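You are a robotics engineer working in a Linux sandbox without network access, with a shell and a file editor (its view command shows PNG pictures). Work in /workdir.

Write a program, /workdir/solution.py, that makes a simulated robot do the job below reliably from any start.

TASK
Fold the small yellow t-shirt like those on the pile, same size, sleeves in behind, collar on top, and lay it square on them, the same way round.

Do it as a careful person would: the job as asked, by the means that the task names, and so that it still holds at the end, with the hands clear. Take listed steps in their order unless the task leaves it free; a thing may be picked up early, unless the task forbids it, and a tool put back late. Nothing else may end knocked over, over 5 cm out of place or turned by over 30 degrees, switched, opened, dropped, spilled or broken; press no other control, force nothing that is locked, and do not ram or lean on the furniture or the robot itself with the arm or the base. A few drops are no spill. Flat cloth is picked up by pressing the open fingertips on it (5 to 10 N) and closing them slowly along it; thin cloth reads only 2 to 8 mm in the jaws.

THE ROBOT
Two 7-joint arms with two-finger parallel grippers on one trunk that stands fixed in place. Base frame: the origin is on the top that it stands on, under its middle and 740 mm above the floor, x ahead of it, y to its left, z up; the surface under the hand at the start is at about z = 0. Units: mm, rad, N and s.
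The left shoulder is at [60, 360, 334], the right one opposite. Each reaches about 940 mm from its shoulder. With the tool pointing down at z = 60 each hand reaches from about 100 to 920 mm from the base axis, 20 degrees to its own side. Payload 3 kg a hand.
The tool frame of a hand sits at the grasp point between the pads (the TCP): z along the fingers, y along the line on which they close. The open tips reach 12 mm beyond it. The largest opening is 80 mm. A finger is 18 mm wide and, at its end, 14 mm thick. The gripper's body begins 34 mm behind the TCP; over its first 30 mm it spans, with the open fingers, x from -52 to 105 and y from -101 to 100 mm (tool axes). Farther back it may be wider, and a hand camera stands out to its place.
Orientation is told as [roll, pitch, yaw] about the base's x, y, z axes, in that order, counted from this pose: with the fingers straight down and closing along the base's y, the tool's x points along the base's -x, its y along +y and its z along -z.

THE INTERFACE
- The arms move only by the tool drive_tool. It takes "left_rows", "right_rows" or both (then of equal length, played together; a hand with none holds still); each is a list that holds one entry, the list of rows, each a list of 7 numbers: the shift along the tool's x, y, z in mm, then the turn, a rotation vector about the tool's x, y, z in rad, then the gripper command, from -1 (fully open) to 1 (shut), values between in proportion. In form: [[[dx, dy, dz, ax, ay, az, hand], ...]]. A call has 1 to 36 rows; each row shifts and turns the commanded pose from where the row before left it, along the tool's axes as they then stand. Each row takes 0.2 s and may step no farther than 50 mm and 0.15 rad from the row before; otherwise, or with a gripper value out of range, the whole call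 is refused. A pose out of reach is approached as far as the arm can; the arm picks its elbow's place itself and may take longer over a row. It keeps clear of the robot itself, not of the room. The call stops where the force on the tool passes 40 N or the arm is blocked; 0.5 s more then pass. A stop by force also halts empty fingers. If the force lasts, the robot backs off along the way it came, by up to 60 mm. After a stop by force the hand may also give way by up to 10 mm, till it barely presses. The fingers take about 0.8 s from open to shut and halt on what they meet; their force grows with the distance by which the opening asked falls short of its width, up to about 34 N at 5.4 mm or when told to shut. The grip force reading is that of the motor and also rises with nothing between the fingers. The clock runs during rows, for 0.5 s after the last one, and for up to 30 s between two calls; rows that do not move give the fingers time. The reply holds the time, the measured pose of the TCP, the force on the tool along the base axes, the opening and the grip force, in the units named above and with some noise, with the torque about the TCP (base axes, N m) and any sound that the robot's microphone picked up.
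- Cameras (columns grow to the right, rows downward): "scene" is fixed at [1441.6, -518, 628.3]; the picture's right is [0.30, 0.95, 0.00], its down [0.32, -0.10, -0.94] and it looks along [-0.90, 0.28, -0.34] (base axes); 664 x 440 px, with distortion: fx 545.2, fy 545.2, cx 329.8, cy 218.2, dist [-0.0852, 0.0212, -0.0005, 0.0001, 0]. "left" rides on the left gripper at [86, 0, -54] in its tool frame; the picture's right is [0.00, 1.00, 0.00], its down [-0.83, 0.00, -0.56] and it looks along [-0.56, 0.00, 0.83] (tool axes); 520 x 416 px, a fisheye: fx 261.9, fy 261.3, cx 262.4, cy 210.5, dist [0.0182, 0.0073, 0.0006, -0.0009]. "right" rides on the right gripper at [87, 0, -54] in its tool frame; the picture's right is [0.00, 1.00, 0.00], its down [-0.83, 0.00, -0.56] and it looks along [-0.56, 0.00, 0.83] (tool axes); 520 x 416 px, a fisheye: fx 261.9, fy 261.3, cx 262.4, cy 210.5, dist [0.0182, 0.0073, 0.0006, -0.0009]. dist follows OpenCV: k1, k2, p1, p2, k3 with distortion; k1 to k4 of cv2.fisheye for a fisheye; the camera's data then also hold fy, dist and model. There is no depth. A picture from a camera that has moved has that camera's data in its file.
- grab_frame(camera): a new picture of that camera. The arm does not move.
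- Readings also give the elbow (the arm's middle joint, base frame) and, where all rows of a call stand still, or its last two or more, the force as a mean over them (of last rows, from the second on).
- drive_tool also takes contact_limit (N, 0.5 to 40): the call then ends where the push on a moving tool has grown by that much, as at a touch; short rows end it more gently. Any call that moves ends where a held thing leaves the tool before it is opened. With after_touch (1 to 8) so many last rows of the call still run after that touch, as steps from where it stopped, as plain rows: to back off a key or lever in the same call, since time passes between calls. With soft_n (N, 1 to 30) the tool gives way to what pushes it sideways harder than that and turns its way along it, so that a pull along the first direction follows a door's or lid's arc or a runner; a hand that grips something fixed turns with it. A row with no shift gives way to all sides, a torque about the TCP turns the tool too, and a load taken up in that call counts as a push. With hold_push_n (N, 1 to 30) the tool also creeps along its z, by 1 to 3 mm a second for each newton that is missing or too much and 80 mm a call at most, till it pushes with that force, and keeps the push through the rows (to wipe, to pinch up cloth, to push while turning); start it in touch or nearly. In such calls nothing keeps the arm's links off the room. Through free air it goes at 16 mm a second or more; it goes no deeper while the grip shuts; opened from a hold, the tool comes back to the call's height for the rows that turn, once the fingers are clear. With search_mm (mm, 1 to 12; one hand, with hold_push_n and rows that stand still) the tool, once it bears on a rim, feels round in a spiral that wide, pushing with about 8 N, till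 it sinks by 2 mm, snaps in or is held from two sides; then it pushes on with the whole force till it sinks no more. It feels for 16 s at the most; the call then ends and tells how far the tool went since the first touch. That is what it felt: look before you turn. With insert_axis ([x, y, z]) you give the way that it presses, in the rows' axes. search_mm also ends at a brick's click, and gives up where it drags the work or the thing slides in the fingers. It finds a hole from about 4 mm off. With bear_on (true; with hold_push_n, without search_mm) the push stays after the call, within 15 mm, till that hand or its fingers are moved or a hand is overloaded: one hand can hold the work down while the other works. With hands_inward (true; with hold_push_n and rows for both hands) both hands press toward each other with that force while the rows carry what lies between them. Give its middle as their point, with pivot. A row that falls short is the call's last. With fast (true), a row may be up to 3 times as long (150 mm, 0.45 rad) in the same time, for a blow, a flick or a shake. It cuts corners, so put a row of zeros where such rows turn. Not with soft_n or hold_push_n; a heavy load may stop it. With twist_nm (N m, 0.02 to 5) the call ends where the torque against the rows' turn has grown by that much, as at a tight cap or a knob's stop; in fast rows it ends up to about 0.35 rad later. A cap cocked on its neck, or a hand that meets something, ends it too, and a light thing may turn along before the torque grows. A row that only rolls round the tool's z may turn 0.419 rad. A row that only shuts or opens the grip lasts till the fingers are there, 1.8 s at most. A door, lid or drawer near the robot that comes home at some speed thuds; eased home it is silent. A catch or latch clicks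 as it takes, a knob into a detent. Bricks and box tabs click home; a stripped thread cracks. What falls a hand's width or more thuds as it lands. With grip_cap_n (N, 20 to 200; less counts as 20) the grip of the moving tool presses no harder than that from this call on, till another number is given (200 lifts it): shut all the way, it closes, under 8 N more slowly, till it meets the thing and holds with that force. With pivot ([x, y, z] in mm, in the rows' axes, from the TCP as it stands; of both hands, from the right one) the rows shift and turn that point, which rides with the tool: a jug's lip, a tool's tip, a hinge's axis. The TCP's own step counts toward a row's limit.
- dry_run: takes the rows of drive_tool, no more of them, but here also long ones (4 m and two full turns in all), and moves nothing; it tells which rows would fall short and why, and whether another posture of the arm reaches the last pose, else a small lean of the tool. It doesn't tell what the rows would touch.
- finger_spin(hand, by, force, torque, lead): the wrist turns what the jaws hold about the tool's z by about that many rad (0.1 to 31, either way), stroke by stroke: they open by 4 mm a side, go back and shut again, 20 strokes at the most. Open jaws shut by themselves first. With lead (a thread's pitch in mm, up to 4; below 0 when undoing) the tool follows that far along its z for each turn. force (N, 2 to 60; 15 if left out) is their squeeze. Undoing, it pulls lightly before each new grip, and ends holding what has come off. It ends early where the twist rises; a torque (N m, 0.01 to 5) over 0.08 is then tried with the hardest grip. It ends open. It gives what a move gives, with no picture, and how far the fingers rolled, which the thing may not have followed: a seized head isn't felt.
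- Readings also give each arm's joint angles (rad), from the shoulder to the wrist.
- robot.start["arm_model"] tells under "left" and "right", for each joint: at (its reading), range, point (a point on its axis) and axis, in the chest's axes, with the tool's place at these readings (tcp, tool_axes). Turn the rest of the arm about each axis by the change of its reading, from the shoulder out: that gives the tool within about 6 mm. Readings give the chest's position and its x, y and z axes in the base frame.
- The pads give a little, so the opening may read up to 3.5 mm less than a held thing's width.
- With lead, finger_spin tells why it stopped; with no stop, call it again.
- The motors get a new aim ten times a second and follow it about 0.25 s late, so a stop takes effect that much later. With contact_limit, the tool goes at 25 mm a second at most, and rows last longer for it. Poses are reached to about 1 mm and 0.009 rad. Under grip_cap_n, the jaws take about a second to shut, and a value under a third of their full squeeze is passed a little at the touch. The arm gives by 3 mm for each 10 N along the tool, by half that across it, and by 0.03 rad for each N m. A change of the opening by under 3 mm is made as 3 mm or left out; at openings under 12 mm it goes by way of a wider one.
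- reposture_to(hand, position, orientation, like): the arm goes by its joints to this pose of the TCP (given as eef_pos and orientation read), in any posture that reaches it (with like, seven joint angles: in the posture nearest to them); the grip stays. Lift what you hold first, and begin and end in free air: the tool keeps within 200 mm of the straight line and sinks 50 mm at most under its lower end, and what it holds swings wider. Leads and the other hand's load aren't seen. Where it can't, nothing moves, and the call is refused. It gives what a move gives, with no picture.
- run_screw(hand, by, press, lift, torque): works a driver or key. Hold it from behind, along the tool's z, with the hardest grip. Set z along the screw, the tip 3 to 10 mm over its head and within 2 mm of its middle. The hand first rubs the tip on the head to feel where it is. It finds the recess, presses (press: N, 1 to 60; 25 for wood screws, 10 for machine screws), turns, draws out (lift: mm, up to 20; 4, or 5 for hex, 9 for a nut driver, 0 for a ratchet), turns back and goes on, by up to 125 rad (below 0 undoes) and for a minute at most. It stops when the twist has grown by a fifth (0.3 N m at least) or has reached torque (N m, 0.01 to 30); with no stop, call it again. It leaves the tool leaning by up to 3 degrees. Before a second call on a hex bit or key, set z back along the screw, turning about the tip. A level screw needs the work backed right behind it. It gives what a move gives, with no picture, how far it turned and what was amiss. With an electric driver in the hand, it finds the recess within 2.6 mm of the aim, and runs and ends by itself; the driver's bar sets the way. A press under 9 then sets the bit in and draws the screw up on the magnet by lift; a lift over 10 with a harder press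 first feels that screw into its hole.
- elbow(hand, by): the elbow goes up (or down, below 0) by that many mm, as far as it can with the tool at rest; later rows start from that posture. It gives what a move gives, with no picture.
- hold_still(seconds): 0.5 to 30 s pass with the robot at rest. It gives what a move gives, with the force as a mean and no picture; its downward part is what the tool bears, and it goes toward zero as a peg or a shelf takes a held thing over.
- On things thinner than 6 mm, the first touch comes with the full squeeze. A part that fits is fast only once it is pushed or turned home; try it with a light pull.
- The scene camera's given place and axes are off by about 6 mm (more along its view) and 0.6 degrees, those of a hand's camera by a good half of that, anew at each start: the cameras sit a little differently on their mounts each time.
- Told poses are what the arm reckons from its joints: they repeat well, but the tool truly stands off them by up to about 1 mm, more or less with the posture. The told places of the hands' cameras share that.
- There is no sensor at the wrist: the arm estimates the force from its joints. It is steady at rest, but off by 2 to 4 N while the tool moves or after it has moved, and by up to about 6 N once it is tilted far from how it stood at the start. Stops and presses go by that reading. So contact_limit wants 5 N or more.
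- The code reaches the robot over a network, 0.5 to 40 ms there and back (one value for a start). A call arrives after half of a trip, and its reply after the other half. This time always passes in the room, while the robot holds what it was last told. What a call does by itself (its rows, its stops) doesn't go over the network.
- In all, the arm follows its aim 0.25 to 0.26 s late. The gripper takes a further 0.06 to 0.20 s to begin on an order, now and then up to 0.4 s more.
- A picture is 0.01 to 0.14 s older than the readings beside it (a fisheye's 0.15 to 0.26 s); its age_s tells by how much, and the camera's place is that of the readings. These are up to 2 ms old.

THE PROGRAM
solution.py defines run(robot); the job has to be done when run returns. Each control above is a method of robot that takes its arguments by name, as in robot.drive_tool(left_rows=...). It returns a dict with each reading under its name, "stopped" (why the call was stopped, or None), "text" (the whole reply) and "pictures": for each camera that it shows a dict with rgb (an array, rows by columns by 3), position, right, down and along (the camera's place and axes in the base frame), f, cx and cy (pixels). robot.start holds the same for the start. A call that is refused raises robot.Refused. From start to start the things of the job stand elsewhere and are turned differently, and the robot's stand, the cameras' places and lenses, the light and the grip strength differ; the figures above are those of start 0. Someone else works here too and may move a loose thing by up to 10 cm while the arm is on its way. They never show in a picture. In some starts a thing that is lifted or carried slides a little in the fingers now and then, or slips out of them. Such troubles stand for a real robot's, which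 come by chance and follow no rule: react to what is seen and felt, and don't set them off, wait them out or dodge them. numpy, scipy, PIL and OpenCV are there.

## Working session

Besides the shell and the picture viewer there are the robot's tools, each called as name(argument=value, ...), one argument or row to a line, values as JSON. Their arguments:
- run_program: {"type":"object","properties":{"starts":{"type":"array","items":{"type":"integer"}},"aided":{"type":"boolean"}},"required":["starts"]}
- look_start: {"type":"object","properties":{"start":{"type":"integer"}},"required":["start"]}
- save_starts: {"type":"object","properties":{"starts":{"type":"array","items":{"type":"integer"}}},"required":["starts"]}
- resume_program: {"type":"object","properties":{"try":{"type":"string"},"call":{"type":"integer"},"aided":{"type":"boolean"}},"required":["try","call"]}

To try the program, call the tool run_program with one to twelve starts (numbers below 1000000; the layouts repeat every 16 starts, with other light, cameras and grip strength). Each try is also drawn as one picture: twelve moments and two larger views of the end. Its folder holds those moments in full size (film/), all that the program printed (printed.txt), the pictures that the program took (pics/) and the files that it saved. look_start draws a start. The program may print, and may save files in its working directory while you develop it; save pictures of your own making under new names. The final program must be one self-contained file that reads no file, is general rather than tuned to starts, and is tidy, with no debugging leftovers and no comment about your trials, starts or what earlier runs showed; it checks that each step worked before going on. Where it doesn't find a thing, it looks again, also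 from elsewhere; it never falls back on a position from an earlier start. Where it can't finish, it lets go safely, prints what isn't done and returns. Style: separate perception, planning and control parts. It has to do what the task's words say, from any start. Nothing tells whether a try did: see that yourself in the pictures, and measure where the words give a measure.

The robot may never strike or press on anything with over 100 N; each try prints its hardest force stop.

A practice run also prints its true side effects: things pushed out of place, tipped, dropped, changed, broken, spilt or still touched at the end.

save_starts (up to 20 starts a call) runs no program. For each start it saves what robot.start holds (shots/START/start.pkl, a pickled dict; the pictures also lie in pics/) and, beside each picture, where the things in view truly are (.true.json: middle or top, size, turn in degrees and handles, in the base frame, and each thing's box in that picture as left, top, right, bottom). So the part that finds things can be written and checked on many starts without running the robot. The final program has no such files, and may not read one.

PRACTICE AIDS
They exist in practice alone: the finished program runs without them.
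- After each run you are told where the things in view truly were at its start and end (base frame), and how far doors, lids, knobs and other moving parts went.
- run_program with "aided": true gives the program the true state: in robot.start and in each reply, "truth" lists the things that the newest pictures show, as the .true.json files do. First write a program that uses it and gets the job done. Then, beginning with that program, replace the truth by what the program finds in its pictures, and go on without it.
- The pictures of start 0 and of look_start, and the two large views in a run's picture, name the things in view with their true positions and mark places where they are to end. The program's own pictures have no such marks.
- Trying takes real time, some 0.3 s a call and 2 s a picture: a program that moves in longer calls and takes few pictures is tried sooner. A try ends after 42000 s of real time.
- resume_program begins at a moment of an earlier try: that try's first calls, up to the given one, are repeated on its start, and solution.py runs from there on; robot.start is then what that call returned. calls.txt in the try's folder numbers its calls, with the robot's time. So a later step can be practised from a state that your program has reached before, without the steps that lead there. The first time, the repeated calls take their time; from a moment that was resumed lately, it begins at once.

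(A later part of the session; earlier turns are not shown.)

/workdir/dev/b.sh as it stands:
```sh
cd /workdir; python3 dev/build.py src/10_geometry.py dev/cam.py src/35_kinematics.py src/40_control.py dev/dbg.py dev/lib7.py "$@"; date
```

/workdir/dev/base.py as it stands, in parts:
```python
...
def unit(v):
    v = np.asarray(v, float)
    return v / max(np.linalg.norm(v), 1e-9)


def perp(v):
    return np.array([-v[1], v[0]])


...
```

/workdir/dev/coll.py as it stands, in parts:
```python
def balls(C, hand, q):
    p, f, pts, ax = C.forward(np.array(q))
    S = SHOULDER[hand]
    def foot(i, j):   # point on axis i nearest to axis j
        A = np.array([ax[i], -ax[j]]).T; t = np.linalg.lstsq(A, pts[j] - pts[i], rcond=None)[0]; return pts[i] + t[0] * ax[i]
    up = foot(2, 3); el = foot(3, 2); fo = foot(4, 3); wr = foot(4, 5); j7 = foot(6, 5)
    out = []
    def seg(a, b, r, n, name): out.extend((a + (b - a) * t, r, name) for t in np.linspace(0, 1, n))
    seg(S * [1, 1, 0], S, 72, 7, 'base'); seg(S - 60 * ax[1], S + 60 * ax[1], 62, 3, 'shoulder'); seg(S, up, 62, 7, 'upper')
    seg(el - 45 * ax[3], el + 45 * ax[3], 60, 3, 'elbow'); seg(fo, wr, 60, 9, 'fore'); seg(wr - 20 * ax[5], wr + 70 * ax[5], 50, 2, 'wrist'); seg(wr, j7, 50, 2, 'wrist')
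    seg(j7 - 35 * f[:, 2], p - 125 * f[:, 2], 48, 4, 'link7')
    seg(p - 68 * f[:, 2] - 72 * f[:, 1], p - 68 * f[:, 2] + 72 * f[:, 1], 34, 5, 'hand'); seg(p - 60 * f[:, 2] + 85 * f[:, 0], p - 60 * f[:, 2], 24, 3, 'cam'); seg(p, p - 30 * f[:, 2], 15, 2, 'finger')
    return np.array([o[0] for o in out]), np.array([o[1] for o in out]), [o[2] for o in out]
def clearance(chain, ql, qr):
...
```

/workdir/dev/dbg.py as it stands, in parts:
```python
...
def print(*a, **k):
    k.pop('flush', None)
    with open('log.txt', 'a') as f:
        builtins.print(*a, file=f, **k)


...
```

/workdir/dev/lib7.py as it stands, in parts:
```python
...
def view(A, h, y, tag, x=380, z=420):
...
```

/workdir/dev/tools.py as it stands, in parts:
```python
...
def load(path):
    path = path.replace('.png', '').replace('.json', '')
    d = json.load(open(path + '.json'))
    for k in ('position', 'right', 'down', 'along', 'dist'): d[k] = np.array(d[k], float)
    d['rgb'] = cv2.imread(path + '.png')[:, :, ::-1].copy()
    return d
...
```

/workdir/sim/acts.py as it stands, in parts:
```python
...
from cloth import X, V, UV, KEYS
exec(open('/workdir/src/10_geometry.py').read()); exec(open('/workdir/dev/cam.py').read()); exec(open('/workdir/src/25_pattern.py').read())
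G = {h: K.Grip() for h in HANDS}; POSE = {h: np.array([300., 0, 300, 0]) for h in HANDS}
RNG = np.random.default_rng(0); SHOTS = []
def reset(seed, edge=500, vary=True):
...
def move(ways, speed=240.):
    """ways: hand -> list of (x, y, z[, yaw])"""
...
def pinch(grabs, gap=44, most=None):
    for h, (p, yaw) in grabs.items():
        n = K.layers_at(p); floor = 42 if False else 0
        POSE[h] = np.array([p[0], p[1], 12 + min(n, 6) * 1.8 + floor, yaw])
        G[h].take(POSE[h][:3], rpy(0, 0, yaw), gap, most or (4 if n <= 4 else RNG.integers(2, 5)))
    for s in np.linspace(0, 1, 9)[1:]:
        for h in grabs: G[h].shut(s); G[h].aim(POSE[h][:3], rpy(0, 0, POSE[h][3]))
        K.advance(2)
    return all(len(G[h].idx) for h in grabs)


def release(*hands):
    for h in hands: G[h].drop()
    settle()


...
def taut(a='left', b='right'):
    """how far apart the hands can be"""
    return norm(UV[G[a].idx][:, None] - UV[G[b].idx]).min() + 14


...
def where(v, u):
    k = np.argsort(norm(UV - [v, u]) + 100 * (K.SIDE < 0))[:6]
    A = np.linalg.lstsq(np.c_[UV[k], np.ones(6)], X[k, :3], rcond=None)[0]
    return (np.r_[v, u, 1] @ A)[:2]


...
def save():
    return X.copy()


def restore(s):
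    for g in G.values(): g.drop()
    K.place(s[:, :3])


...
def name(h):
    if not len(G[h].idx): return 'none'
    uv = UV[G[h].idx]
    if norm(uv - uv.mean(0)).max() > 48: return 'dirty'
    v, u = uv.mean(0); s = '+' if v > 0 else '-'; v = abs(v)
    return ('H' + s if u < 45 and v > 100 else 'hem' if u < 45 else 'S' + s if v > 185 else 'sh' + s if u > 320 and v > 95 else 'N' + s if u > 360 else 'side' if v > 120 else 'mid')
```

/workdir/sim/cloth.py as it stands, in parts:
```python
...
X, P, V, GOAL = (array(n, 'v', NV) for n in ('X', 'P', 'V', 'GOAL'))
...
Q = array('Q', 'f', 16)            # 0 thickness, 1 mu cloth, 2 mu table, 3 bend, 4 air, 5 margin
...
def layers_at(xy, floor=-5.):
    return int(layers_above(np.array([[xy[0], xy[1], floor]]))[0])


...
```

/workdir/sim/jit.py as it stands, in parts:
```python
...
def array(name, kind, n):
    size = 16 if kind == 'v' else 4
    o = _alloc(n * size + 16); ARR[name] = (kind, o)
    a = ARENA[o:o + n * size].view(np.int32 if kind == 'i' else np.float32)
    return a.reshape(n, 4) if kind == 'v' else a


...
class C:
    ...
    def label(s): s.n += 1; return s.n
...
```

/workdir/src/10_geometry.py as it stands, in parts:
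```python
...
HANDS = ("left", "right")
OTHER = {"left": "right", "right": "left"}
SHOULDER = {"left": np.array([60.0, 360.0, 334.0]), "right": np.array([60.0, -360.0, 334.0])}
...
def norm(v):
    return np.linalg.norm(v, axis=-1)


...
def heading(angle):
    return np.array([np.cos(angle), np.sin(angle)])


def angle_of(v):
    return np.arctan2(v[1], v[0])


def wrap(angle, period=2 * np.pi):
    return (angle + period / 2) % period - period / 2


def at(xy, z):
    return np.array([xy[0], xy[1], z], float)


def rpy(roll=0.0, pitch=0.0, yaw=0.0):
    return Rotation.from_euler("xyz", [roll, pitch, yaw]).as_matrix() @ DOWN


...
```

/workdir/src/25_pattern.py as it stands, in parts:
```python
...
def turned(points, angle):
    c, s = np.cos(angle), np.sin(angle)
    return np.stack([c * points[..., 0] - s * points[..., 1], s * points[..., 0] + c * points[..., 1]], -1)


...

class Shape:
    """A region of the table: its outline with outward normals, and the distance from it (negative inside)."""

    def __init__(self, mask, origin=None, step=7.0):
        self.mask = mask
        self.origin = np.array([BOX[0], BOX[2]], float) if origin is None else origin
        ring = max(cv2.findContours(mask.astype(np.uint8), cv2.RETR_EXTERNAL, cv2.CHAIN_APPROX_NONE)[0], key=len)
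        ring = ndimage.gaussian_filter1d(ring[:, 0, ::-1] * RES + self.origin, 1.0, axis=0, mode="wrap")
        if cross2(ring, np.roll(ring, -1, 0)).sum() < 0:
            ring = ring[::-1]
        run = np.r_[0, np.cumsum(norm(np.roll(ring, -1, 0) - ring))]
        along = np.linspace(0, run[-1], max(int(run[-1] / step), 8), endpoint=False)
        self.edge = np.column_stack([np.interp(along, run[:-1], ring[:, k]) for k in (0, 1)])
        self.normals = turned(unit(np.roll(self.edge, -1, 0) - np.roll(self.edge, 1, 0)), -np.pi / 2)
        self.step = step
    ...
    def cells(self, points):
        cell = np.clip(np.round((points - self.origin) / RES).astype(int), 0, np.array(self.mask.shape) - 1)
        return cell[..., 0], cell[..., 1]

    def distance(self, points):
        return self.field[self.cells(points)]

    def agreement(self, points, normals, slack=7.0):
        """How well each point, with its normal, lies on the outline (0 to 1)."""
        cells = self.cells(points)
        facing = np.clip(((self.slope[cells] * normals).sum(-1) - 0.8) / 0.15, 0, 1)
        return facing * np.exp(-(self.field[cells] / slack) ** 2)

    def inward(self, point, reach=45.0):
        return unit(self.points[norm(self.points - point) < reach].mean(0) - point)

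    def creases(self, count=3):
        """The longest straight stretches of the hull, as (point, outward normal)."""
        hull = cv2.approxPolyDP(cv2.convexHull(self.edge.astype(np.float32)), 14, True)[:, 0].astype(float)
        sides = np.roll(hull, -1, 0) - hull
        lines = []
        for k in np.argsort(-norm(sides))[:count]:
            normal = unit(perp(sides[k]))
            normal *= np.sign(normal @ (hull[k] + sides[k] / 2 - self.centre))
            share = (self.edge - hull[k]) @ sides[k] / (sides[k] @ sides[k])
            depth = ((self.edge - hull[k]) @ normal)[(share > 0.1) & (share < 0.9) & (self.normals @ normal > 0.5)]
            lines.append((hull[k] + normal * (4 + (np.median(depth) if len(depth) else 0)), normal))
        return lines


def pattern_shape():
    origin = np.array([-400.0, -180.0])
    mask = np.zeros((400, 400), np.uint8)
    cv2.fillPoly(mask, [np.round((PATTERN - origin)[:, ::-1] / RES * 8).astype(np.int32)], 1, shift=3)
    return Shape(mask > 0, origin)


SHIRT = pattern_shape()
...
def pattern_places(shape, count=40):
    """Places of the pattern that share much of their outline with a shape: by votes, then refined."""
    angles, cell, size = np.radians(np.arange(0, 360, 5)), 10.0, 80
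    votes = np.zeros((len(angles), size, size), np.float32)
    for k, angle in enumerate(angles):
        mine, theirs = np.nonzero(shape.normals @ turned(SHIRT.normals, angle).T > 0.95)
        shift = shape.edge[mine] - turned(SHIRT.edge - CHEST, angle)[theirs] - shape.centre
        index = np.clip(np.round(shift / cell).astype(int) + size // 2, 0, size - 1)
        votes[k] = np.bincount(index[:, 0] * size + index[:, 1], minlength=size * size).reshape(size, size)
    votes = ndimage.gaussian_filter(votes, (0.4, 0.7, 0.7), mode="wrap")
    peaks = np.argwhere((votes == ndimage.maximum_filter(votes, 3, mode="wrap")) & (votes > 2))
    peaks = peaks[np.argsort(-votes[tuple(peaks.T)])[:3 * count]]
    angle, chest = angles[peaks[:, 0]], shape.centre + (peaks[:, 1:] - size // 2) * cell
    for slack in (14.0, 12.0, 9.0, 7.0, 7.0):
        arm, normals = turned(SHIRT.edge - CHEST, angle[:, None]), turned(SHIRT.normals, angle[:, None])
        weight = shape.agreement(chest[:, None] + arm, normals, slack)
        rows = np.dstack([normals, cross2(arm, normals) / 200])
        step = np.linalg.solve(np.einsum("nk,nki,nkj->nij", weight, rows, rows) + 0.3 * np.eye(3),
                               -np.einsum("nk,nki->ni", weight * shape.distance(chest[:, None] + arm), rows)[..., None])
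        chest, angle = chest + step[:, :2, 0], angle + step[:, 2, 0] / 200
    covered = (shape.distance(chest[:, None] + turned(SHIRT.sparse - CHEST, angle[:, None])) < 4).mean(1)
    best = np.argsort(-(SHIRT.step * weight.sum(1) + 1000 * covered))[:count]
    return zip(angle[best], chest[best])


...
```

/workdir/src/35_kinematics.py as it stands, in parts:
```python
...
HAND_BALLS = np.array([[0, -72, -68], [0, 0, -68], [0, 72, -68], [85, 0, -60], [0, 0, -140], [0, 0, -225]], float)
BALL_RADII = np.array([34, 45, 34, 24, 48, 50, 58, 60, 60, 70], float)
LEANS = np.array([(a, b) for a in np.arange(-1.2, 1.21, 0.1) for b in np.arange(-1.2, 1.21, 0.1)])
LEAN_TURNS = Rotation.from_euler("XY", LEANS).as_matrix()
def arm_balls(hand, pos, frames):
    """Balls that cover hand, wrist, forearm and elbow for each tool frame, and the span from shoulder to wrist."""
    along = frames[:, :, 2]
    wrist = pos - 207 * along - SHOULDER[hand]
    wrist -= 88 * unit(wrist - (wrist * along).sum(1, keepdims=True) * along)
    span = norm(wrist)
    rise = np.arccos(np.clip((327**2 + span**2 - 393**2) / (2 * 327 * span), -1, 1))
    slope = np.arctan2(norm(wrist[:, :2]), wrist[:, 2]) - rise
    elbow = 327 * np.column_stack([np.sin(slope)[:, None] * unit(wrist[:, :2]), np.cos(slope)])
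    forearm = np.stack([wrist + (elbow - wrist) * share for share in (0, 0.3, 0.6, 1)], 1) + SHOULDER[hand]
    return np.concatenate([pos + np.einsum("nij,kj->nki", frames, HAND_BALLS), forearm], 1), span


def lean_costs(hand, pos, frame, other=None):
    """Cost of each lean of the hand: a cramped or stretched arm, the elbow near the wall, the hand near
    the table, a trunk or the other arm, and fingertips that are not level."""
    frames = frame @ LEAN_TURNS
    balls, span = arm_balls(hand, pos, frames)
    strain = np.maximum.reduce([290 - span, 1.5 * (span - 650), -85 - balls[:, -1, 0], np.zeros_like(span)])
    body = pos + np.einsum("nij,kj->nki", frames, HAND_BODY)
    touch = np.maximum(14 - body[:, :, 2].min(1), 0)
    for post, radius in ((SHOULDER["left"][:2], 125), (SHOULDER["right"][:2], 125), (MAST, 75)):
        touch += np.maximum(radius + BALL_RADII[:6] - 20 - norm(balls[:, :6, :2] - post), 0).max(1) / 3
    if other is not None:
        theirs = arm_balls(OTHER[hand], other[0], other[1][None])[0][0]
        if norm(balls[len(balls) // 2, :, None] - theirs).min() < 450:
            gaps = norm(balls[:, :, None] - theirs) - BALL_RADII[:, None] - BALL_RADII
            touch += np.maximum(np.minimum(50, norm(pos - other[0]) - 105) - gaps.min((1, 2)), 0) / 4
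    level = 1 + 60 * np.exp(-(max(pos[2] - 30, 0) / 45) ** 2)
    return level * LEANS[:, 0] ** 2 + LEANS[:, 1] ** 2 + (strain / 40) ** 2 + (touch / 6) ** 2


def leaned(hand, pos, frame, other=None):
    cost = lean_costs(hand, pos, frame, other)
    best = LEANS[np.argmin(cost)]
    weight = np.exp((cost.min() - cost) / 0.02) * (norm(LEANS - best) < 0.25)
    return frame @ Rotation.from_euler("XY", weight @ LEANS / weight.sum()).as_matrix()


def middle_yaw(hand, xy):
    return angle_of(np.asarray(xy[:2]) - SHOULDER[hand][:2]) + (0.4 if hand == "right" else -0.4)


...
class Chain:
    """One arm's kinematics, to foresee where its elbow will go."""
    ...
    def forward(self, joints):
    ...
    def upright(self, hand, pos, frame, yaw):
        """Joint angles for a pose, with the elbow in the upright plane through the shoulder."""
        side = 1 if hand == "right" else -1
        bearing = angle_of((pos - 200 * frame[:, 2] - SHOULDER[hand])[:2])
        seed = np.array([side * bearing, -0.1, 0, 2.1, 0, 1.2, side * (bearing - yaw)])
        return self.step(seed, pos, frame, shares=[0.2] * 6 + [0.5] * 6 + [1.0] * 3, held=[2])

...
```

View /workdir/tmp/a.png

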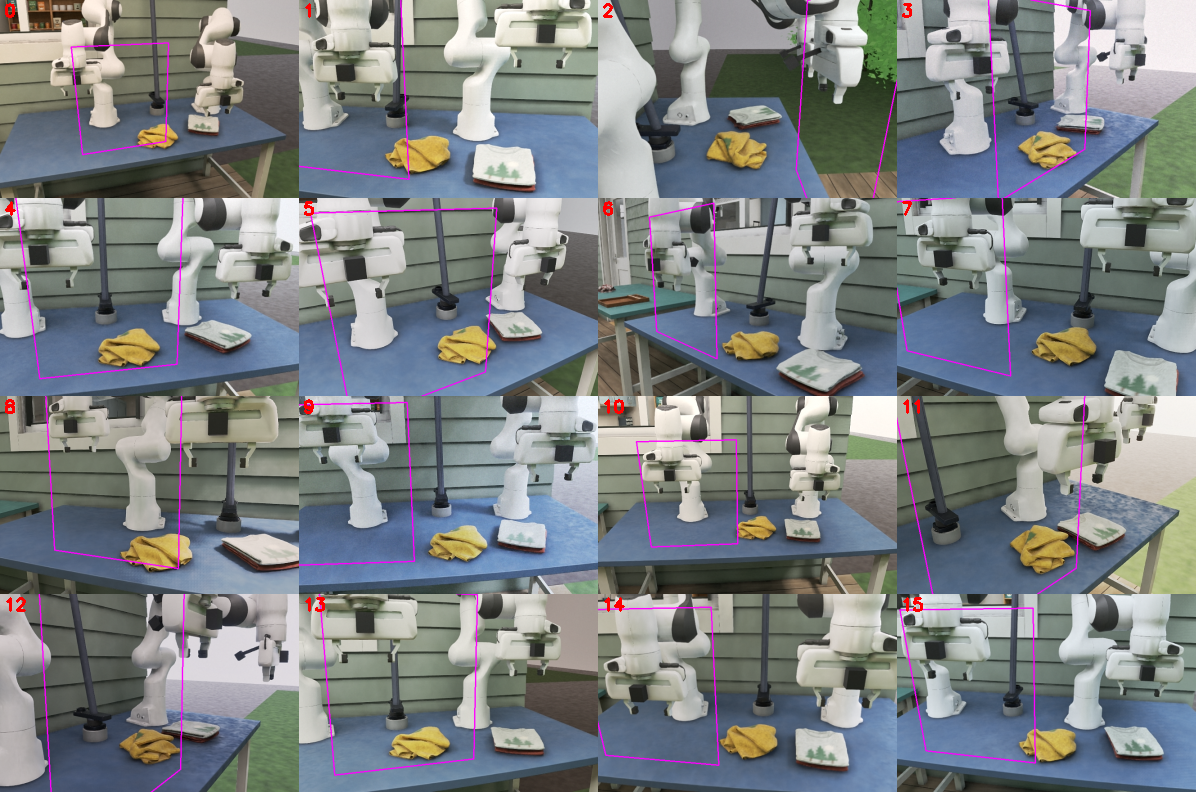

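```bash
cd /workdir && grep -h -E "side f0|stretch|tens|taut" runs/0*/log.txt runs/0*/printed.txt 2>/dev/null | cut -c1-190 | head -40; sed -n 1,40p runs/015_start8/calls.txt | cut -c1-110 | sed -n 8,30p
```

```text
stretch #23 t=65.2 real=333 l: [379, 192, 429] F[1.4, -0.7, 0.5] w3.9 r: [379, -192, 430] F[-1.4, -0.8, 0.1] w4.4
stretch #24 t=66.0 real=336 l: [379, 198, 430] F[0.9, -0.5, 0.3] w3.9 r: [379, -199, 430] F[-0.7, -1.2, -1.1] w4.4
stretch #25 t=66.7 real=339 l: [380, 204, 429] F[1.0, -0.9, 0.6] w3.9 r: [379, -205, 430] F[-1.7, -1.3, 0.2] w4.4
stretch #26 t=67.4 real=342 l: [379, 210, 430] F[1.3, -0.5, 0.0] w3.9 r: [378, -210, 431] F[0.7, -0.7, -0.9] w4.4
stretch #27 t=68.1 real=346 l: [380, 216, 430] F[0.6, -0.2, 0.2] w3.9 r: [379, -217, 430] F[-1.5, 1.2, -0.2] w4.4
stretch #28 t=68.8 real=350 l: [379, 222, 429] F[0.7, -1.0, 0.2] w3.9 r: [379, -222, 430] F[-1.4, -0.6, -1.1] w4.4
stretch #29 t=69.6 real=353 l: [379, 228, 429] F[1.2, -0.8, 0.0] w3.9 r: [379, -228, 430] F[0.2, -0.2, -0.8] w4.4
stretch #30 t=70.3 real=356 l: [379, 234, 429] F[1.9, -1.3, -0.1] w3.9 r: [379, -234, 430] F[-1.1, 1.2, 0.0] w4.4
stretch #23 t=66.2 real=371 l: [377, 160, 430] F[0.6, -0.9, -0.8] w5.2 r: [380, -160, 429] F[-0.3, 0.7, -1.2] w3.3
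stretch #24 t=66.9 real=376 l: [377, 166, 430] F[0.9, -1.2, 0.6] w5.2 r: [380, -166, 429] F[-0.7, 2.1, -0.2] w3.3
stretch #25 t=67.6 real=380 l: [377, 172, 430] F[0.0, -1.5, 0.3] w5.2 r: [379, -172, 430] F[0.1, 2.6, -1.9] w3.3
stretch #26 t=68.4 real=383 l: [377, 177, 430] F[-0.2, -1.9, -0.9] w5.2 r: [379, -178, 430] F[0.4, 1.7, -1.2] w3.3
stretch #27 t=69.1 real=387 l: [378, 184, 431] F[1.2, -2.0, -0.5] w5.2 r: [380, -183, 430] F[0.6, 2.3, -1.1] w3.3
stretch #28 t=69.8 real=390 l: [377, 189, 430] F[0.7, -3.2, 0.2] w5.5 r: [379, -190, 430] F[0.3, 3.5, -1.3] w3.3
stretch #29 t=70.5 real=393 l: [378, 196, 430] F[1.1, -3.4, -0.4] w5.5 r: [379, -196, 430] F[0.5, 3.3, 0.3] w3.7
stretch #30 t=71.3 real=396 l: [378, 200, 430] F[0.8, -5.5, 0.2] w5.5 r: [380, -201, 430] F[1.1, 5.2, 0.2] w3.7
stretch #23 t=65.5 real=325 l: [378, 194, 431] F[-3.1, -0.4, -1.1] w4.0 r: [382, -192, 429] F[-0.6, 2.2, 0.1] w4.3
stretch #24 t=66.2 real=330 l: [378, 200, 430] F[-2.5, -1.5, 0.1] w4.0 r: [383, -198, 429] F[-1.3, 3.1, 0.0] w4.3
stretch #25 t=67.0 real=335 l: [378, 206, 430] F[-2.2, -0.6, 0.2] w4.0 r: [382, -204, 429] F[-1.1, 3.6, -0.9] w4.3
stretch #26 t=67.7 real=340 l: [378, 212, 431] F[-2.4, -0.2, 0.1] w4.0 r: [382, -210, 429] F[-1.4, 3.5, -0.4] w4.3
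stretch #27 t=68.4 real=345 l: [378, 218, 430] F[-2.3, -1.7, 1.2] w4.0 r: [383, -216, 429] F[-1.2, 3.5, -0.3] w4.3
stretch #28 t=69.2 real=350 l: [378, 224, 430] F[-2.5, -2.2, 0.6] w4.0 r: [383, -222, 430] F[-1.4, 4.4, -1.7] w4.3
stretch #29 t=69.9 real=356 l: [378, 230, 430] F[-3.3, -2.5, 1.0] w4.0 r: [382, -228, 429] F[-0.8, 4.8, -0.6] w4.3
stretch #30 t=70.6 real=361 l: [377, 235, 430] F[-3.3, -4.1, 0.8] w4.0 r: [383, -233, 429] F[-0.5, 6.3, -1.2] w4.3
stretch #23 t=62.9 real=307 l: [377, 164, 429] F[0.5, 0.9, 0.1] w4.5 r: [381, -160, 430] F[-0.1, 1.8, 0.7] w2.4
stretch #24 t=63.6 real=311 l: [377, 171, 430] F[1.5, 1.8, 0.4] w4.5 r: [381, -166, 430] F[-0.4, 0.8, 0.3] w2.4
stretch #25 t=64.4 real=314 l: [378, 177, 430] F[-0.5, -0.5, 1.6] w4.5 r: [381, -172, 430] F[-0.2, 0.5, -0.2] w2.4
stretch #26 t=65.1 real=318 l: [377, 183, 430] F[0.8, 1.7, 1.4] w4.5 r: [380, -178, 430] F[0.1, 0.9, -0.4] w2.4
stretch #27 t=65.9 real=322 l: [377, 188, 430] F[0.2, 0.2, 0.8] w4.5 r: [381, -184, 430] F[-0.3, 1.0, 0.1] w2.4
stretch #28 t=66.6 real=325 l: [377, 195, 430] F[1.0, -1.6, 1.8] w4.5 r: [380, -189, 430] F[-0.6, 1.8, 0.1] w2.4
stretch #29 t=67.3 real=329 l: [377, 200, 430] F[1.6, -1.8, 1.9] w4.5 r: [381, -195, 431] F[-0.4, 2.2, -0.7] w2.4
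stretch #30 t=68.1 real=332 l: [377, 206, 430] F[-0.6, -3.2, 1.1] w4.5 r: [381, -201, 431] F[-0.8, 4.4, -0.3] w2.4
stretch #23 t=57.3 real=295 l: [380, 156, 429] F[0.3, -0.5, 0.0] w3.7 r: [379, -159, 429] F[-0.8, 0.7, -1.2] w3.3
stretch #24 t=58.0 real=298 l: [380, 162, 429] F[-0.2, -0.3, -0.8] w3.7 r: [379, -166, 430] F[0.0, 1.0, -0.6] w3.3
stretch #25 t=58.7 real=301 l: [379, 168, 430] F[0.9, 0.0, -2.2] w3.7 r: [379, -172, 430] F[-0.2, 0.2, -0.5] w3.3
stretch #26 t=59.5 real=304 l: [380, 174, 429] F[1.2, 0.1, 0.5] w3.7 r: [379, -178, 430] F[0.8, 0.1, 0.0] w3.3
stretch #27 t=60.1 real=307 l: [379, 181, 429] F[-0.1, 1.2, -1.3] w3.7 r: [379, -184, 429] F[0.1, 0.8, -0.2] w3.3
stretch #28 t=60.9 real=310 l: [379, 186, 429] F[-0.1, -0.5, -0.7] w3.7 r: [379, -190, 430] F[0.5, 1.1, 0.2] w3.3
stretch #29 t=61.6 real=313 l: [380, 192, 429] F[0.4, -0.2, 0.0] w3.7 r: [380, -196, 430] F[0.4, 1.0, -0.4] w3.3
stretch #30 t=62.3 real=316 l: [380, 198, 430] F[1.2, -1.2, -1.4] w3.7 r: [379, -202, 430] F[0.2, 1.9, -0.7] w3.3
8 15.7 s drive_tool
9 22.4 s drive_tool
10 25.2 s reposture_to
11 25.9 s drive_tool
12 26.0 s grab_frame
13 30.9 s reposture_to
14 32.6 s drive_tool
15 34.1 s drive_tool
16 38.3 s drive_tool
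17 42.5 s drive_tool
18 44.2 s drive_tool
19 45.7 s reposture_to
20 46.5 s drive_tool
21 46.5 s grab_frame
22 49.9 s reposture_to
23 51.5 s drive_tool
24 53.2 s drive_tool
25 62.0 s drive_tool
26 65.3 s drive_tool
27 66.0 s drive_tool
28 66.8 s drive_tool
29 66.8 s grab_frame
30 72.6 s drive_tool
```

```bash
cd /workdir && cat > src/20_vision.py <<'E'


# ---------------------------------------------------------------- perception: pictures

BOX, RES = (-40, 660, -900, 800), 2.0      # the part of the room that is mapped (x from, to; y from, to), mm a cell
GRID = np.stack(np.meshgrid(np.arange(*BOX[:2], RES), np.arange(*BOX[2:], RES), indexing="ij"), -1)
LENS_LIMIT = 1.04           # rad from the axis of a hand's camera
FINGERS_FROM = 0.22         # rad below that axis


def project(picture, points):
    """Pixels of points in the picture of a hand's camera, and whether the points are in free view."""
    ray = points - picture["position"]
    x, y, z = (ray @ np.asarray(picture[axis]) for axis in ("right", "down", "along"))
    radius = np.maximum(np.hypot(x, y), 1e-9)
    angle = np.arctan2(radius, z)
    scale = angle * np.polyval([*picture["dist"][::-1], 1], angle ** 2) / radius
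    column, row = x * scale * picture["f"] + picture["cx"], y * scale * picture["fy"] + picture["cy"]
    free = (angle < LENS_LIMIT) & (y * scale < FINGERS_FROM) & (row > 1)
    return column, row, free & (column > 1) & (column < picture["rgb"].shape[1] - 2)


def largest(mask):
    labels, count = ndimage.label(mask)
    return labels == 1 + np.argmax(np.bincount(labels.ravel())[1:]) if count else mask


def contrast(a, b):
    return (a - b) / (a + b + 8)


class View:
    """Pictures laid onto a level plane. Each cell has the colour of the camera that looks most steeply at it."""

    def __init__(self, pictures, height=4.0):
        self.pictures = pictures
        points = np.dstack([GRID, np.full(GRID.shape[:2], height)])
        colours, self.free, steep = [], [], []
        for picture in pictures:
            column, row, free = project(picture, points)
            colour = cv2.remap(picture["rgb"], column.astype(np.float32), row.astype(np.float32), cv2.INTER_LINEAR)
            colours.append(cv2.GaussianBlur(colour.astype(np.float32), (0, 0), 0.7))
            self.free.append(free)
            steep.append(free * unit(picture["position"] - points)[..., 2])
        self.colours, self.free = np.array(colours), np.array(self.free)
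        self.seen = self.free.any(0)
        self.rgb = np.take_along_axis(self.colours, np.argmax(steep, 0)[None, ..., None], 0)[0] * self.seen[..., None]

    def agreed(self, masks):
        """The cells that belong to a mask in every picture that shows them."""
        return (masks | ~self.free).all(0) & self.seen

    def shirt(self, table):
        """The cells that the yellow shirt covers, its print included."""
        red, green, blue = np.moveaxis(self.colours, -1, 0)
        warm, leaf = contrast(green, blue), contrast(green, red)
        inside = table.holds(GRID, -6)
        core = largest(ndimage.binary_opening(self.agreed((warm > 0.2) & (leaf < 0.03) & (leaf > -0.22)) & inside))
        if core.sum() * RES ** 2 < 6000:
            return None
        away = ndimage.distance_transform_edt(~core) * RES
        rim = ((warm > 0.13) & (away <= 4)) | ((warm > 0.05) & (leaf > 0.03) & (away < 50))
        return ndimage.binary_fill_holes(largest(core | (self.agreed(rim) & inside)))
E
cat > src/22_table.py <<'E'


class Table:
    """The top that the robot stands on: its front edge and its two ends."""

    def __init__(self, front, right, left):
        self.front, self.right, self.left = front, right, left

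    def holds(self, points, margin=0.0):
        x, y = points[..., 0], points[..., 1]
        return (x < self.front - margin) & (y > self.right + margin) & (y < self.left - margin)


def find_table(view):
    red, _, blue = np.moveaxis(view.rgb, -1, 0)
    tint = contrast(blue, red)
    near = view.seen & (GRID[..., 0] > 150) & (GRID[..., 0] < 400) & (np.abs(GRID[..., 1]) < 450)
    top = largest(ndimage.binary_opening(tint > 0.35 * np.median(tint[near]), iterations=2))
    columns = top.any(0) & view.seen[GRID[:, 0, 0] > 550].any(0)
    if columns.sum() * RES < 400:
        return None
    fronts = np.where(top, GRID[..., 0], -np.inf).max(0)[columns]
    front = np.percentile(fronts, 60)
    across = GRID[0, :, 1][top[(GRID[:, 0, 0] > 200) & (GRID[:, 0, 0] < front)].sum(0) > 10]
    return Table(front, across.min(), across.max())
E
python3 - <<'E'
import re
s=open('/workdir/src/25_pattern.py').read()
s=s.replace('''class Shape:
    """A region of the table: its outline with outward normals, and the distance from it (negative inside)."""

    def __init__(self, mask, origin=None, step=7.0):
        self.mask = mask
''','''class Shape:
    """A region of the table: its outline with outward normals, and the distance from it (negative inside).
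    Beyond x = front the region may go on unseen."""

    def __init__(self, mask, front=np.inf, origin=None, step=7.0):
        self.mask, self.front = mask, front
''')
s=s.replace("return Shape(mask > 0, origin)","return Shape(mask > 0, origin=origin)")
s=s.replace("return facing * np.exp(-(self.field[cells] / slack) ** 2)","return facing * np.exp(-(self.field[cells] / slack) ** 2) * (points[..., 0] < self.front - 6)")
s=s.replace('''    def distance(self, points):
        return self.field[self.cells(points)]
''','''    def distance(self, points):
        return self.field[self.cells(np.minimum(points, [self.front - 4, np.inf]))]
''')
s=s.replace('''        for k in np.argsort(-norm(sides))[:count]:''','''        for k in np.argsort(-norm(sides) * (hull[:, 0] + sides[:, 0] / 2 < self.front - 10))[:count]:''')
s=s.replace('''        mine, theirs = np.nonzero(shape.normals @ turned(SHIRT.normals, angle).T > 0.95)''','''        mine, theirs = np.nonzero((shape.normals @ turned(SHIRT.normals, angle).T > 0.95)
                                  & (shape.edge[:, :1] < shape.front - 6))''')
s=s.replace('''    def creases(self''','''    def sharpness(self, reach=40.0):
        """For each point of the outline: 0 where it runs straight, towards 1 at a tip."""
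        covered = (norm(self.edge[:, None] - self.points[::3]) < reach).sum(1) * 3 * RES ** 2
        return 1 - covered / (np.pi * reach ** 2 / 2)

    def creases(self''')
open('/workdir/src/25_pattern.py','w').write(s)
E
cat > sim/learn.py <<'E'
"""random flips, to learn which pairs open the shirt"""
import acts, pickle, os
from acts import *
EDGE=500
def lay(D, yw=-320):
    a,b=POSE['left'],POSE['right']
    path=[(430,490),(EDGE+55,440),(EDGE+55,290),(330,115),(225,55),(175,22)]
    move({'left':[at(a,110)]+[(x,yw+D/2,z,-np.pi/2) for x,z in path],'right':[at(b,110)]+[(x,yw-D/2,z,np.pi/2) for x,z in path]},230)
    release('left','right')
def flip(a,b,gap=44):
    if a[1]<b[1]: a,b=b,a
    yaw=angle_of(a-b)
    if not pinch({'left':(a,yaw-np.pi),'right':(b,yaw)},gap): release('left','right'); return None
    D=taut()-6; tag=(name('left'),name('right'),D,G['left'].where(),G['right'].where()); lay(D); return tag
def look():
    m=picture()[1]; m[int((EDGE+4-BOX[0])/RES):]=False
    m=largest(m)
    return Shape(m,EDGE) if m.sum()>1000 else None
def openness():
    """share of the cloth that is not stacked, on the unrolled table"""
    x=X[:,:3].astype(float); x[:,0]+=np.maximum(-x[:,2],0)
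    m=np.zeros((500,500),np.uint8); p=np.round((x[:,:2]-x[:,:2].min(0))/2*8).astype(np.int32)
    for t in K.TRIS: cv2.fillConvexPoly(m,p[t],1,shift=3)
    return m.sum()*4/SHIRT.area
def corners(S):
    sh=S.sharpness(); hull=cv2.convexHull(S.edge.astype(np.float32),returnPoints=False)[:,0]
    bonus=np.zeros(len(sh)); bonus[hull]=0.1; out=[]
    for i in np.argsort(-(sh+bonus)):
        if sh[i]+bonus[i]>0.14 and all(norm(S.edge[i]-S.edge[j])>40 for j in out): out.append(i)
    q=[]
    for i in out:
        p=S.edge[i]+20*S.inward(S.edge[i])
        if p[0]>S.front-32:
            ok=S.edge[:,0]<S.front-32
            if not ok.any(): continue
            i=np.argmin(norm(S.edge-p)+1e4*~ok); p=S.edge[i]+20*S.inward(S.edge[i]); p[0]=min(p[0],S.front-32)
            q.append((p,0.,1.))
        else: q.append((p,sh[i],0.))
    return q
def pairs(S,held):
    C=corners(S); out=[]
    for i,(a,sa,ca) in enumerate(C):
        for b,sb,cb in C[:i]:
            sep=norm(a-b)
            if sep<125: continue
            t=(b-a)/sep; n=perp(t); n=n*np.sign((a-S.centre)@n)
            depth=(S.sparse-a)@n; along=(S.edge-a)@t
            gap=S.distance(a+np.linspace(0,1,12)[:,None]*(b-a)).max()
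            old=[min([norm(p-h) for h in held]+[300]) for p in (a,b)]
            out.append((a,b,dict(sep=sep,beyond=np.mean(depth>18),reach=depth.max(),over=max(-along.min(),0)+max(along.max()-sep,0),
                smin=min(sa,sb),smax=max(sa,sb),cut=ca+cb,gap=gap,omin=min(old),omax=max(old),far=n[0],area=S.area/SHIRT.area,first=float(not held))))
    return out
def guess(f):
    return min(f['sep'],380)/300-3*f['beyond']-f['over']/400+.5*f['smin']+min(f['omax'],200)/300+.2*f['far']
if __name__=='__main__':
    tagname=sys.argv[1]
    for seed in range(int(sys.argv[2]),int(sys.argv[3])):
        reset(seed); held=[]; rec=[]
        for n in range(5):
            S=look()
            if S is None: break
            P=pairs(S,held)
            if not P: break
            s=save(); o0=openness(); g=np.array([guess(p[2]) for p in P]); res=[]
            for k in np.argsort(-(g+0.3*acts.RNG.gumbel(size=len(g))))[:5]:
                restore(s); tag=flip(*P[k][:2])
                res.append(dict(P[k][2],a=P[k][0],b=P[k][1],tag=tag,open=openness() if tag else o0,before=o0,state=save()[:,:3].copy(),held=[POSE[h][:2].copy() for h in HANDS] if tag else held))
            rec.append(dict(state=s[:,:3],res=res,Q=K.Q.copy()))
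            r=res[0]; restore(r['state']); held=r['held']
            if r['open']>.9: break
        pickle.dump(rec,open('/workdir/tmp/learn/%s_%d.pkl'%(tagname,seed),'wb'))
        print(seed,[[int(100*r['open']) for r in q['res']] for q in rec],flush=True)
E
mkdir -p tmp/learn; cd sim; time LAYERS=1 OMP_NUM_THREADS=1 python3 learn.py a 0 2;  time LAYERS=2 OMP_NUM_THREADS=1 python3 learn.py b 0 1
```

```text
0 [[26, 29, 32, 27, 35], [43, 64, 70, 70, 64], [70, 44, 52, 69, 73], [60, 53, 72, 69, 50], [95, 77, 93, 63, 74]]
1 [[45, 29, 20, 26, 25], [70, 46, 58, 48, 52], [77, 95, 90, 77, 84], [81, 73, 72, 68, 90], [73, 63, 66, 59, 95]]
0 [[32, 48, 32, 38, 57], [43, 47, 40, 37, 39], [51, 45, 44, 43, 52], [49, 47, 48, 52, 49], [47, 78, 82, 54, 46]]
real	0m44.445s
user	0m40.489s
sys	0m0.489s

real	1m22.088s
user	1m17.227s
sys	0m0.200s
```

```bash
cd /workdir/sim && python3 - <<'E'
s=open('acts.py').read()
s=s.replace("n = K.layers_at(p); floor = 42 if False else 0","n = K.layers_at(p) * 2 // K.LAYERS; floor = 0")
s=s.replace("most or (4 if n <= 4 else RNG.integers(2, 5)))","(most or RNG.choice([2, 4, 4])) * K.LAYERS // 2)")
open('acts.py','w').write(s)
E
rm ../tmp/learn/*; (LAYERS=1 OMP_NUM_THREADS=1 nohup python3 learn.py a 0 150 > ../tmp/learn_a.txt 2>&1 &); (LAYERS=2 OMP_NUM_THREADS=1 nohup python3 learn.py b 200 240 > ../tmp/learn_b.txt 2>&1 &)
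cd /workdir; python3 - <<'E'
s=open('src/35_kinematics.py').read()
s=s.replace('''def middle_yaw(hand, xy):''','''def pair_yaws(left, right):
    """Yaws that close the fingers across the line between two points, with both cameras on the outside."""
    angle = np.pi / 2 + wrap(angle_of(left - right) - np.pi / 2)
    return {"left": angle - np.pi, "right": angle}


def pair_cost(left, right):
    """How hard it is for the two hands to pinch at two points of the table."""
    yaws, points = pair_yaws(left, right), {"left": at(left, 16), "right": at(right, 16)}
    poses = {h: (points[h], rpy(yaw=yaws[h])) for h in HANDS}
    costs = {}
    for hand in HANDS + HANDS[:1]:
        frame = rpy(yaw=yaws[hand])
        cost = lean_costs(hand, points[hand], frame, poses[OTHER[hand]])
        poses[hand] = (points[hand], frame @ LEAN_TURNS[np.argmin(cost)])
        costs[hand] = cost.min() + 10 * max(abs(yaws[hand] - middle_yaw(hand, points[hand])) - 2.9, 0)
    return sum(costs.values())


def middle_yaw(hand, xy):''')
open('src/35_kinematics.py','w').write(s)
E
cat > tmp/pc.py <<'E'
exec(open('/workdir/src/10_geometry.py').read()); exec(open('/workdir/src/35_kinematics.py').read()); exec(open('/workdir/dev/coll.py').read())
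import pickle
M=pickle.load(open('/workdir/shots/0/start.pkl','rb'))['arm_model']; ch={h:Chain(M[h],np.array([0,0,334.])) for h in HANDS}
rng=np.random.default_rng(0); R=[]
for n in range(700):
    mid=np.array([rng.uniform(250,450),rng.uniform(-450,200)]); ang=rng.uniform(-.2,3.3); sep=rng.uniform(125,400)
    a,b=mid+heading(ang)*sep/2,mid-heading(ang)*sep/2
    if max(a[0],b[0])>480 or min(a[0],b[0])<170: continue
    c=pair_cost(a,b); yaws=pair_yaws(a,b); worst=(999,''); lim=9
    for z in (16,110):
        P={'left':at(a,z),'right':at(b,z)}; poses={h:(P[h],rpy(yaw=yaws[h])) for h in HANDS}
        for h in HANDS*2: poses[h]=(P[h],leaned(h,P[h],rpy(yaw=yaws[h]),poses[OTHER[h]]))
        q={h:ch[h].upright(h,*poses[h],yaws[h]) for h in HANDS}
        err=max(norm(ch[h].forward(q[h])[0]-P[h]) for h in HANDS)
        worst=min(worst,clearance(ch,q['left'],q['right'])); lim=min(lim,min(np.minimum(q[h]-ch[h].range[:,0],ch[h].range[:,1]-q[h]).min() for h in HANDS))
    R.append((c,worst[0],lim,err,a.round(),b.round(),worst[1]))
R.sort(key=lambda r:r[0])
for lo,hi in ((0,.05),(.05,.2),(.2,.5),(.5,1),(1,2),(2,5),(5,999)):
    r=[x for x in R if lo<=x[0]<hi]
    if r: print(lo,hi,len(r),'clear',np.percentile([x[1] for x in r],[0,10,50]).round(),'lim',np.percentile([x[2] for x in r],[0,10]).round(2),'err',max(x[3] for x in r).round())
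for x in [x for x in R if x[0]<1 and (x[1]<35 or x[2]<.08)][:14]: print(np.round(x[:4],2),*x[4:])
E
python3 tmp/pc.py
```

```text
0 0.05 153 clear [-77.   9.  61.] lim [0.   0.24] err 0.0
0.05 0.2 61 clear [-70. -22.  42.] lim [0.   0.21] err 0.0
0.2 0.5 32 clear [11. 23. 71.] lim [0.16 0.2 ] err 0.0
0.5 1 35 clear [-48. -25.  33.] lim [0.17 0.2 ] err 0.0
1 2 38 clear [-51. -12.  35.] lim [0.09 0.14] err 0.0
2 5 54 clear [-38.   3.  36.] lim [0.06 0.08] err 0.0
5 999 45 clear [-72. -41.   5.] lim [0. 0.] err 0.0
[ 0.   18.95  0.26  0.  ] [378. -88.] [ 423. -241.] Lwrist-Rwrist
[ 0.   21.39  0.35  0.  ] [ 333. -254.] [ 467. -433.] Lwrist-Rwrist
[ 0.   15.31  0.39  0.  ] [ 183. -180.] [ 434. -174.] Lwrist-Rwrist
[ 0.   -8.55  0.24  0.  ] [ 336. -166.] [ 417. -343.] Lwrist-Rwrist
[  0.   -53.97   0.25   0.  ] [ 327. -108.] [ 391. -220.] Lwrist-Rwrist
[ 0.   24.71  0.29  0.  ] [361. 114.] [256.  13.] Lwrist-Rwrist
[ 0.   -3.69  0.25  0.  ] [ 429. -254.] [ 415. -415.] Lwrist-Rwrist
[ 0.   19.9   0.29  0.  ] [271.  31.] [441. -84.] Lwrist-Rwrist
[  0.   -25.     0.26   0.  ] [367. -85.] [ 395. -215.] Lwrist-Rwrist
[0.   8.44 0.24 0.  ] [289. -35.] [ 385. -172.] Lwrist-Rwrist
[  0.   -30.78   0.3    0.  ] [372. -98.] [ 426. -212.] Lwrist-Rwrist
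[ 0.   21.68  0.25  0.  ] [ 462. -232.] [ 420. -397.] Lwrist-Rwrist
[ 0.   11.41  0.25  0.  ] [435. -97.] [ 402. -226.] Lwrist-Rwrist
[ 0.   14.72  0.28  0.  ] [ 411. -148.] [ 445. -306.] Lwrist-Rwrist
```

```bash
cd /workdir; python3 - <<'E'
exec(open('/workdir/src/10_geometry.py').read()); exec(open('/workdir/src/35_kinematics.py').read())
import pickle
M=pickle.load(open('/workdir/shots/0/start.pkl','rb'))['arm_model']; ch={h:Chain(M[h],np.array([0,0,334.])) for h in HANDS}
for h in HANDS:
    p=at(SHOULDER[h]+[400,0,0],16); q=ch[h].upright(h,p,rpy(),0); x,f,pts,ax=ch[h].forward(q)
    print(h,q.round(2)); print(np.c_[pts.round(),ax.round(2)]); print(ch[h].range.T)
E
python3 -c "
import cv2,numpy as np
a=cv2.imread('/workdir/shots/10/pics/000_scene.png')[20:300,150:600]; b=cv2.imread('/workdir/shots/0/pics/000_scene.png')[0:280,100:550]
cv2.imwrite('/workdir/tmp/a.png',cv2.resize(np.hstack([a,b]),None,fx=1.4,fy=1.4))"
```

```text
left [-0.    0.38  0.    2.67 -0.    0.1   0.  ]
[[ 6.00e+01  3.60e+02  3.34e+02  0.00e+00  0.00e+00 -1.00e+00]
 [ 6.00e+01  3.60e+02  3.34e+02 -0.00e+00  1.00e+00  0.00e+00]
 [ 1.77e+02  3.60e+02  6.28e+02 -3.70e-01 -0.00e+00 -9.30e-01]
 [ 2.53e+02  3.60e+02  5.97e+02 -0.00e+00  1.00e+00 -0.00e+00]
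 [ 3.72e+02  3.60e+02  2.23e+02 -1.00e-01  0.00e+00  1.00e+00]
 [ 3.72e+02  3.60e+02  2.23e+02  0.00e+00  1.00e+00  0.00e+00]
 [ 4.60e+02  3.60e+02  1.16e+02  0.00e+00 -0.00e+00  1.00e+00]]
[[-2.86234 -1.72788 -2.86234  0.10472 -2.86234 -0.57596 -3.64774]
 [ 2.86234  1.72788  2.86234  3.03687  2.86234  3.12414  2.07694]]
right [-0.    0.38  0.    2.67 -0.    0.1   0.  ]
[[ 6.00e+01 -3.60e+02  3.34e+02  0.00e+00  0.00e+00  1.00e+00]
 [ 6.00e+01 -3.60e+02  3.34e+02  0.00e+00  1.00e+00  0.00e+00]
 [ 1.76e+02 -3.60e+02  6.28e+02  3.70e-01 -0.00e+00  9.30e-01]
 [ 2.53e+02 -3.60e+02  5.97e+02  0.00e+00  1.00e+00 -0.00e+00]
 [ 3.72e+02 -3.60e+02  2.23e+02  1.00e-01 -0.00e+00 -1.00e+00]
 [ 3.72e+02 -3.60e+02  2.23e+02 -0.00e+00  1.00e+00 -0.00e+00]
 [ 4.60e+02 -3.60e+02  1.16e+02  0.00e+00  0.00e+00 -1.00e+00]]
[[-2.86234 -1.72788 -2.86234  0.10472 -2.86234 -0.57596 -3.64774]
 [ 2.86234  1.72788  2.86234  3.03687  2.86234  3.12414  2.07694]]
```

View /workdir/tmp/a.png

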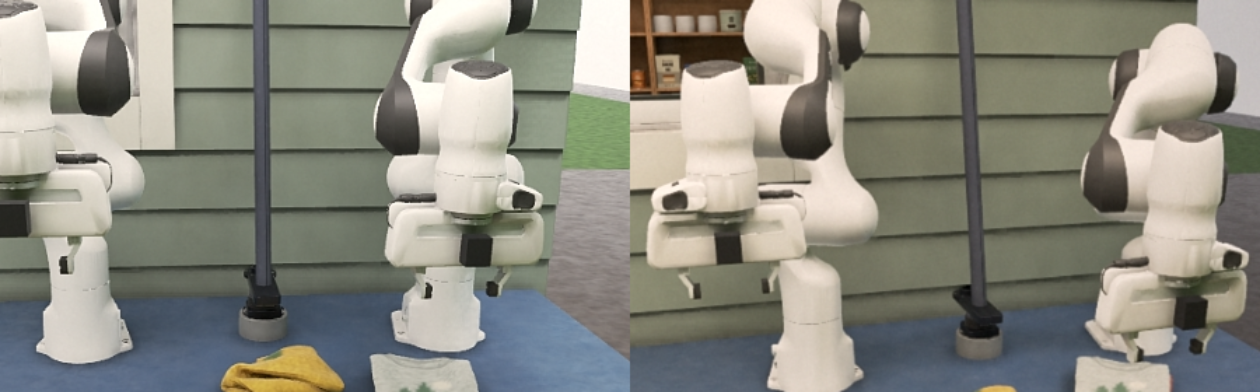

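```bash
cd /workdir; python3 - <<'E'
s=open('dev/coll.py').read()
s=s.replace("seg(wr - 20 * ax[5], wr + 70 * ax[5], 50, 2, 'wrist')","inw = ax[5] * (1 if hand == 'right' else -1); seg(wr - 10 * inw, wr + 75 * inw, 50, 3, 'wrist'); seg(wr + 80 * inw, wr + 60 * inw + 0.4 * (fo - wr), 38, 3, 'fore')")
open('dev/coll.py','w').write(s)
s=open('src/35_kinematics.py').read()
s=s.replace("BALL_RADII = np.array([34, 45, 34, 24, 48, 50, 58, 60, 60, 70], float)","BALL_RADII = np.array([34, 45, 34, 24, 48, 50, 55, 54, 58, 62, 72], float)")
s=s.replace('''    wrist -= 88 * unit(wrist - (wrist * along).sum(1, keepdims=True) * along)
''','''    outward = unit(wrist - (wrist * along).sum(1, keepdims=True) * along)
    wrist -= 88 * outward
    bulge = np.cross(along, outward) * (1 if hand == "left" else -1)
''')
s=s.replace('''    forearm = np.stack([wrist + (elbow - wrist) * share for share in (0, 0.3, 0.6, 1)], 1) + SHOULDER[hand]
''','''    forearm = np.stack([wrist + (elbow - wrist) * share + bulge * out
                        for share, out in ((0, 0), (0, 75), (0.3, 45), (0.6, 10), (1, 0))], 1) + SHOULDER[hand]
''')
s=s.replace('''            touch += np.maximum(np.minimum(50, norm(pos - other[0]) - 105) - gaps.min((1, 2)), 0) / 4
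''','''            gaps[:, :5, :5] += np.clip(150 - norm(pos - other[0]), 0, 35)
            touch += np.maximum(45 - gaps.min((1, 2)), 0) / 3
''')
s=s.replace('''    costs = {}
    for hand in HANDS + HANDS[:1]:
        frame = rpy(yaw=yaws[hand])
''','''    costs = {}
    for hand in 2 * HANDS:
        frame = rpy(yaw=yaws[hand])
''')
open('src/35_kinematics.py','w').write(s)
E
python3 tmp/pc.py; cat tmp/learn_a.txt | tail -5; cat tmp/learn_b.txt
```

```text
0 0.05 115 clear [-29.  20.  65.] lim [0.07 0.24] err 0.0
0.05 0.2 55 clear [-43.  20.  53.] lim [0.   0.21] err 0.0
0.2 0.5 61 clear [-27.   3.  51.] lim [0. 0.] err 0.0
0.5 1 39 clear [-48.  -9.  38.] lim [0.   0.19] err 0.0
1 2 38 clear [-23. -12.  39.] lim [0.   0.11] err 0.0
2 5 61 clear [-33. -11.  31.] lim [0.   0.06] err 0.0
5 999 49 clear [-74. -42.   0.] lim [0. 0.] err 0.0
[ 0.   27.04  0.39  0.  ] [427.  47.] [ 421. -123.] Lwrist-Rwrist
[ 0.   32.24  0.29  0.  ] [447. 311.] [182.  77.] Rpole
[ 0.   -4.39  0.25  0.  ] [374. 144.] [420. -10.] Lwrist-Rwrist
[ 0.   22.46  0.27  0.  ] [349. 106.] [340. -50.] Lwrist-Rwrist
[ 0.   22.74  0.38  0.  ] [ 253. -257.] [ 462. -485.] Lwrist-Rshoulder
[  0.   -10.62   0.24   0.  ] [336. 109.] [347. -41.] Lwrist-Rwrist
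[ 0.   10.31  0.23  0.  ] [306.  27.] [ 323. -117.] Lwrist-Rwrist
[1.000e-02 2.267e+01 2.900e-01 0.000e+00] [429. 213.] [379.  50.] Lwrist-Rwrist
[0.01 3.72 0.29 0.  ] [386.  57.] [333. -67.] Lwrist-Rwrist
[0.01 8.7  0.43 0.  ] [422. 102.] [366. -27.] Lwrist-Rwrist
[1.000e-02 3.019e+01 2.400e-01 0.000e+00] [399. 301.] [182.  60.] Rpole
[2.000e-02 3.141e+01 2.400e-01 0.000e+00] [ 330. -304.] [ 306. -595.] Lwrist-Rshoulder
[4.000e-02 4.378e+01 7.000e-02 0.000e+00] [271.  31.] [441. -84.] Lwrist-Rwrist
[ 0.04 -7.77  0.25  0.  ] [367. -85.] [ 395. -215.] Lwrist-Rwrist
0 [[30, 31, 32, 53, 32], [49, 68, 55, 47, 27], [96, 88, 76, 58, 91]]
1 [[37, 25, 32, 39, 46], [47, 42, 54, 55, 96], [41, 47, 43, 75, 47], [45, 44, 76, 58, 84], [61, 61, 53, 45, 55]]
2 [[21, 39, 44, 44, 28], [48, 28, 30, 30, 22], [48, 41, 39, 47, 64], [55, 68, 73, 49, 64], [67, 55, 92, 75, 78]]
3 [[54, 51, 54, 28, 45], [84, 69, 84, 72, 72], [77, 56, 77, 62, 57], [57, 87, 74, 81, 74], [69, 81, 80, 55, 74]]
200 [[49, 72, 76, 52, 67], [67, 82, 61, 67, 58], [66, 68, 81, 64, 73], [65, 79, 75, 69, 59], [62, 68, 81, 66, 59]]
```

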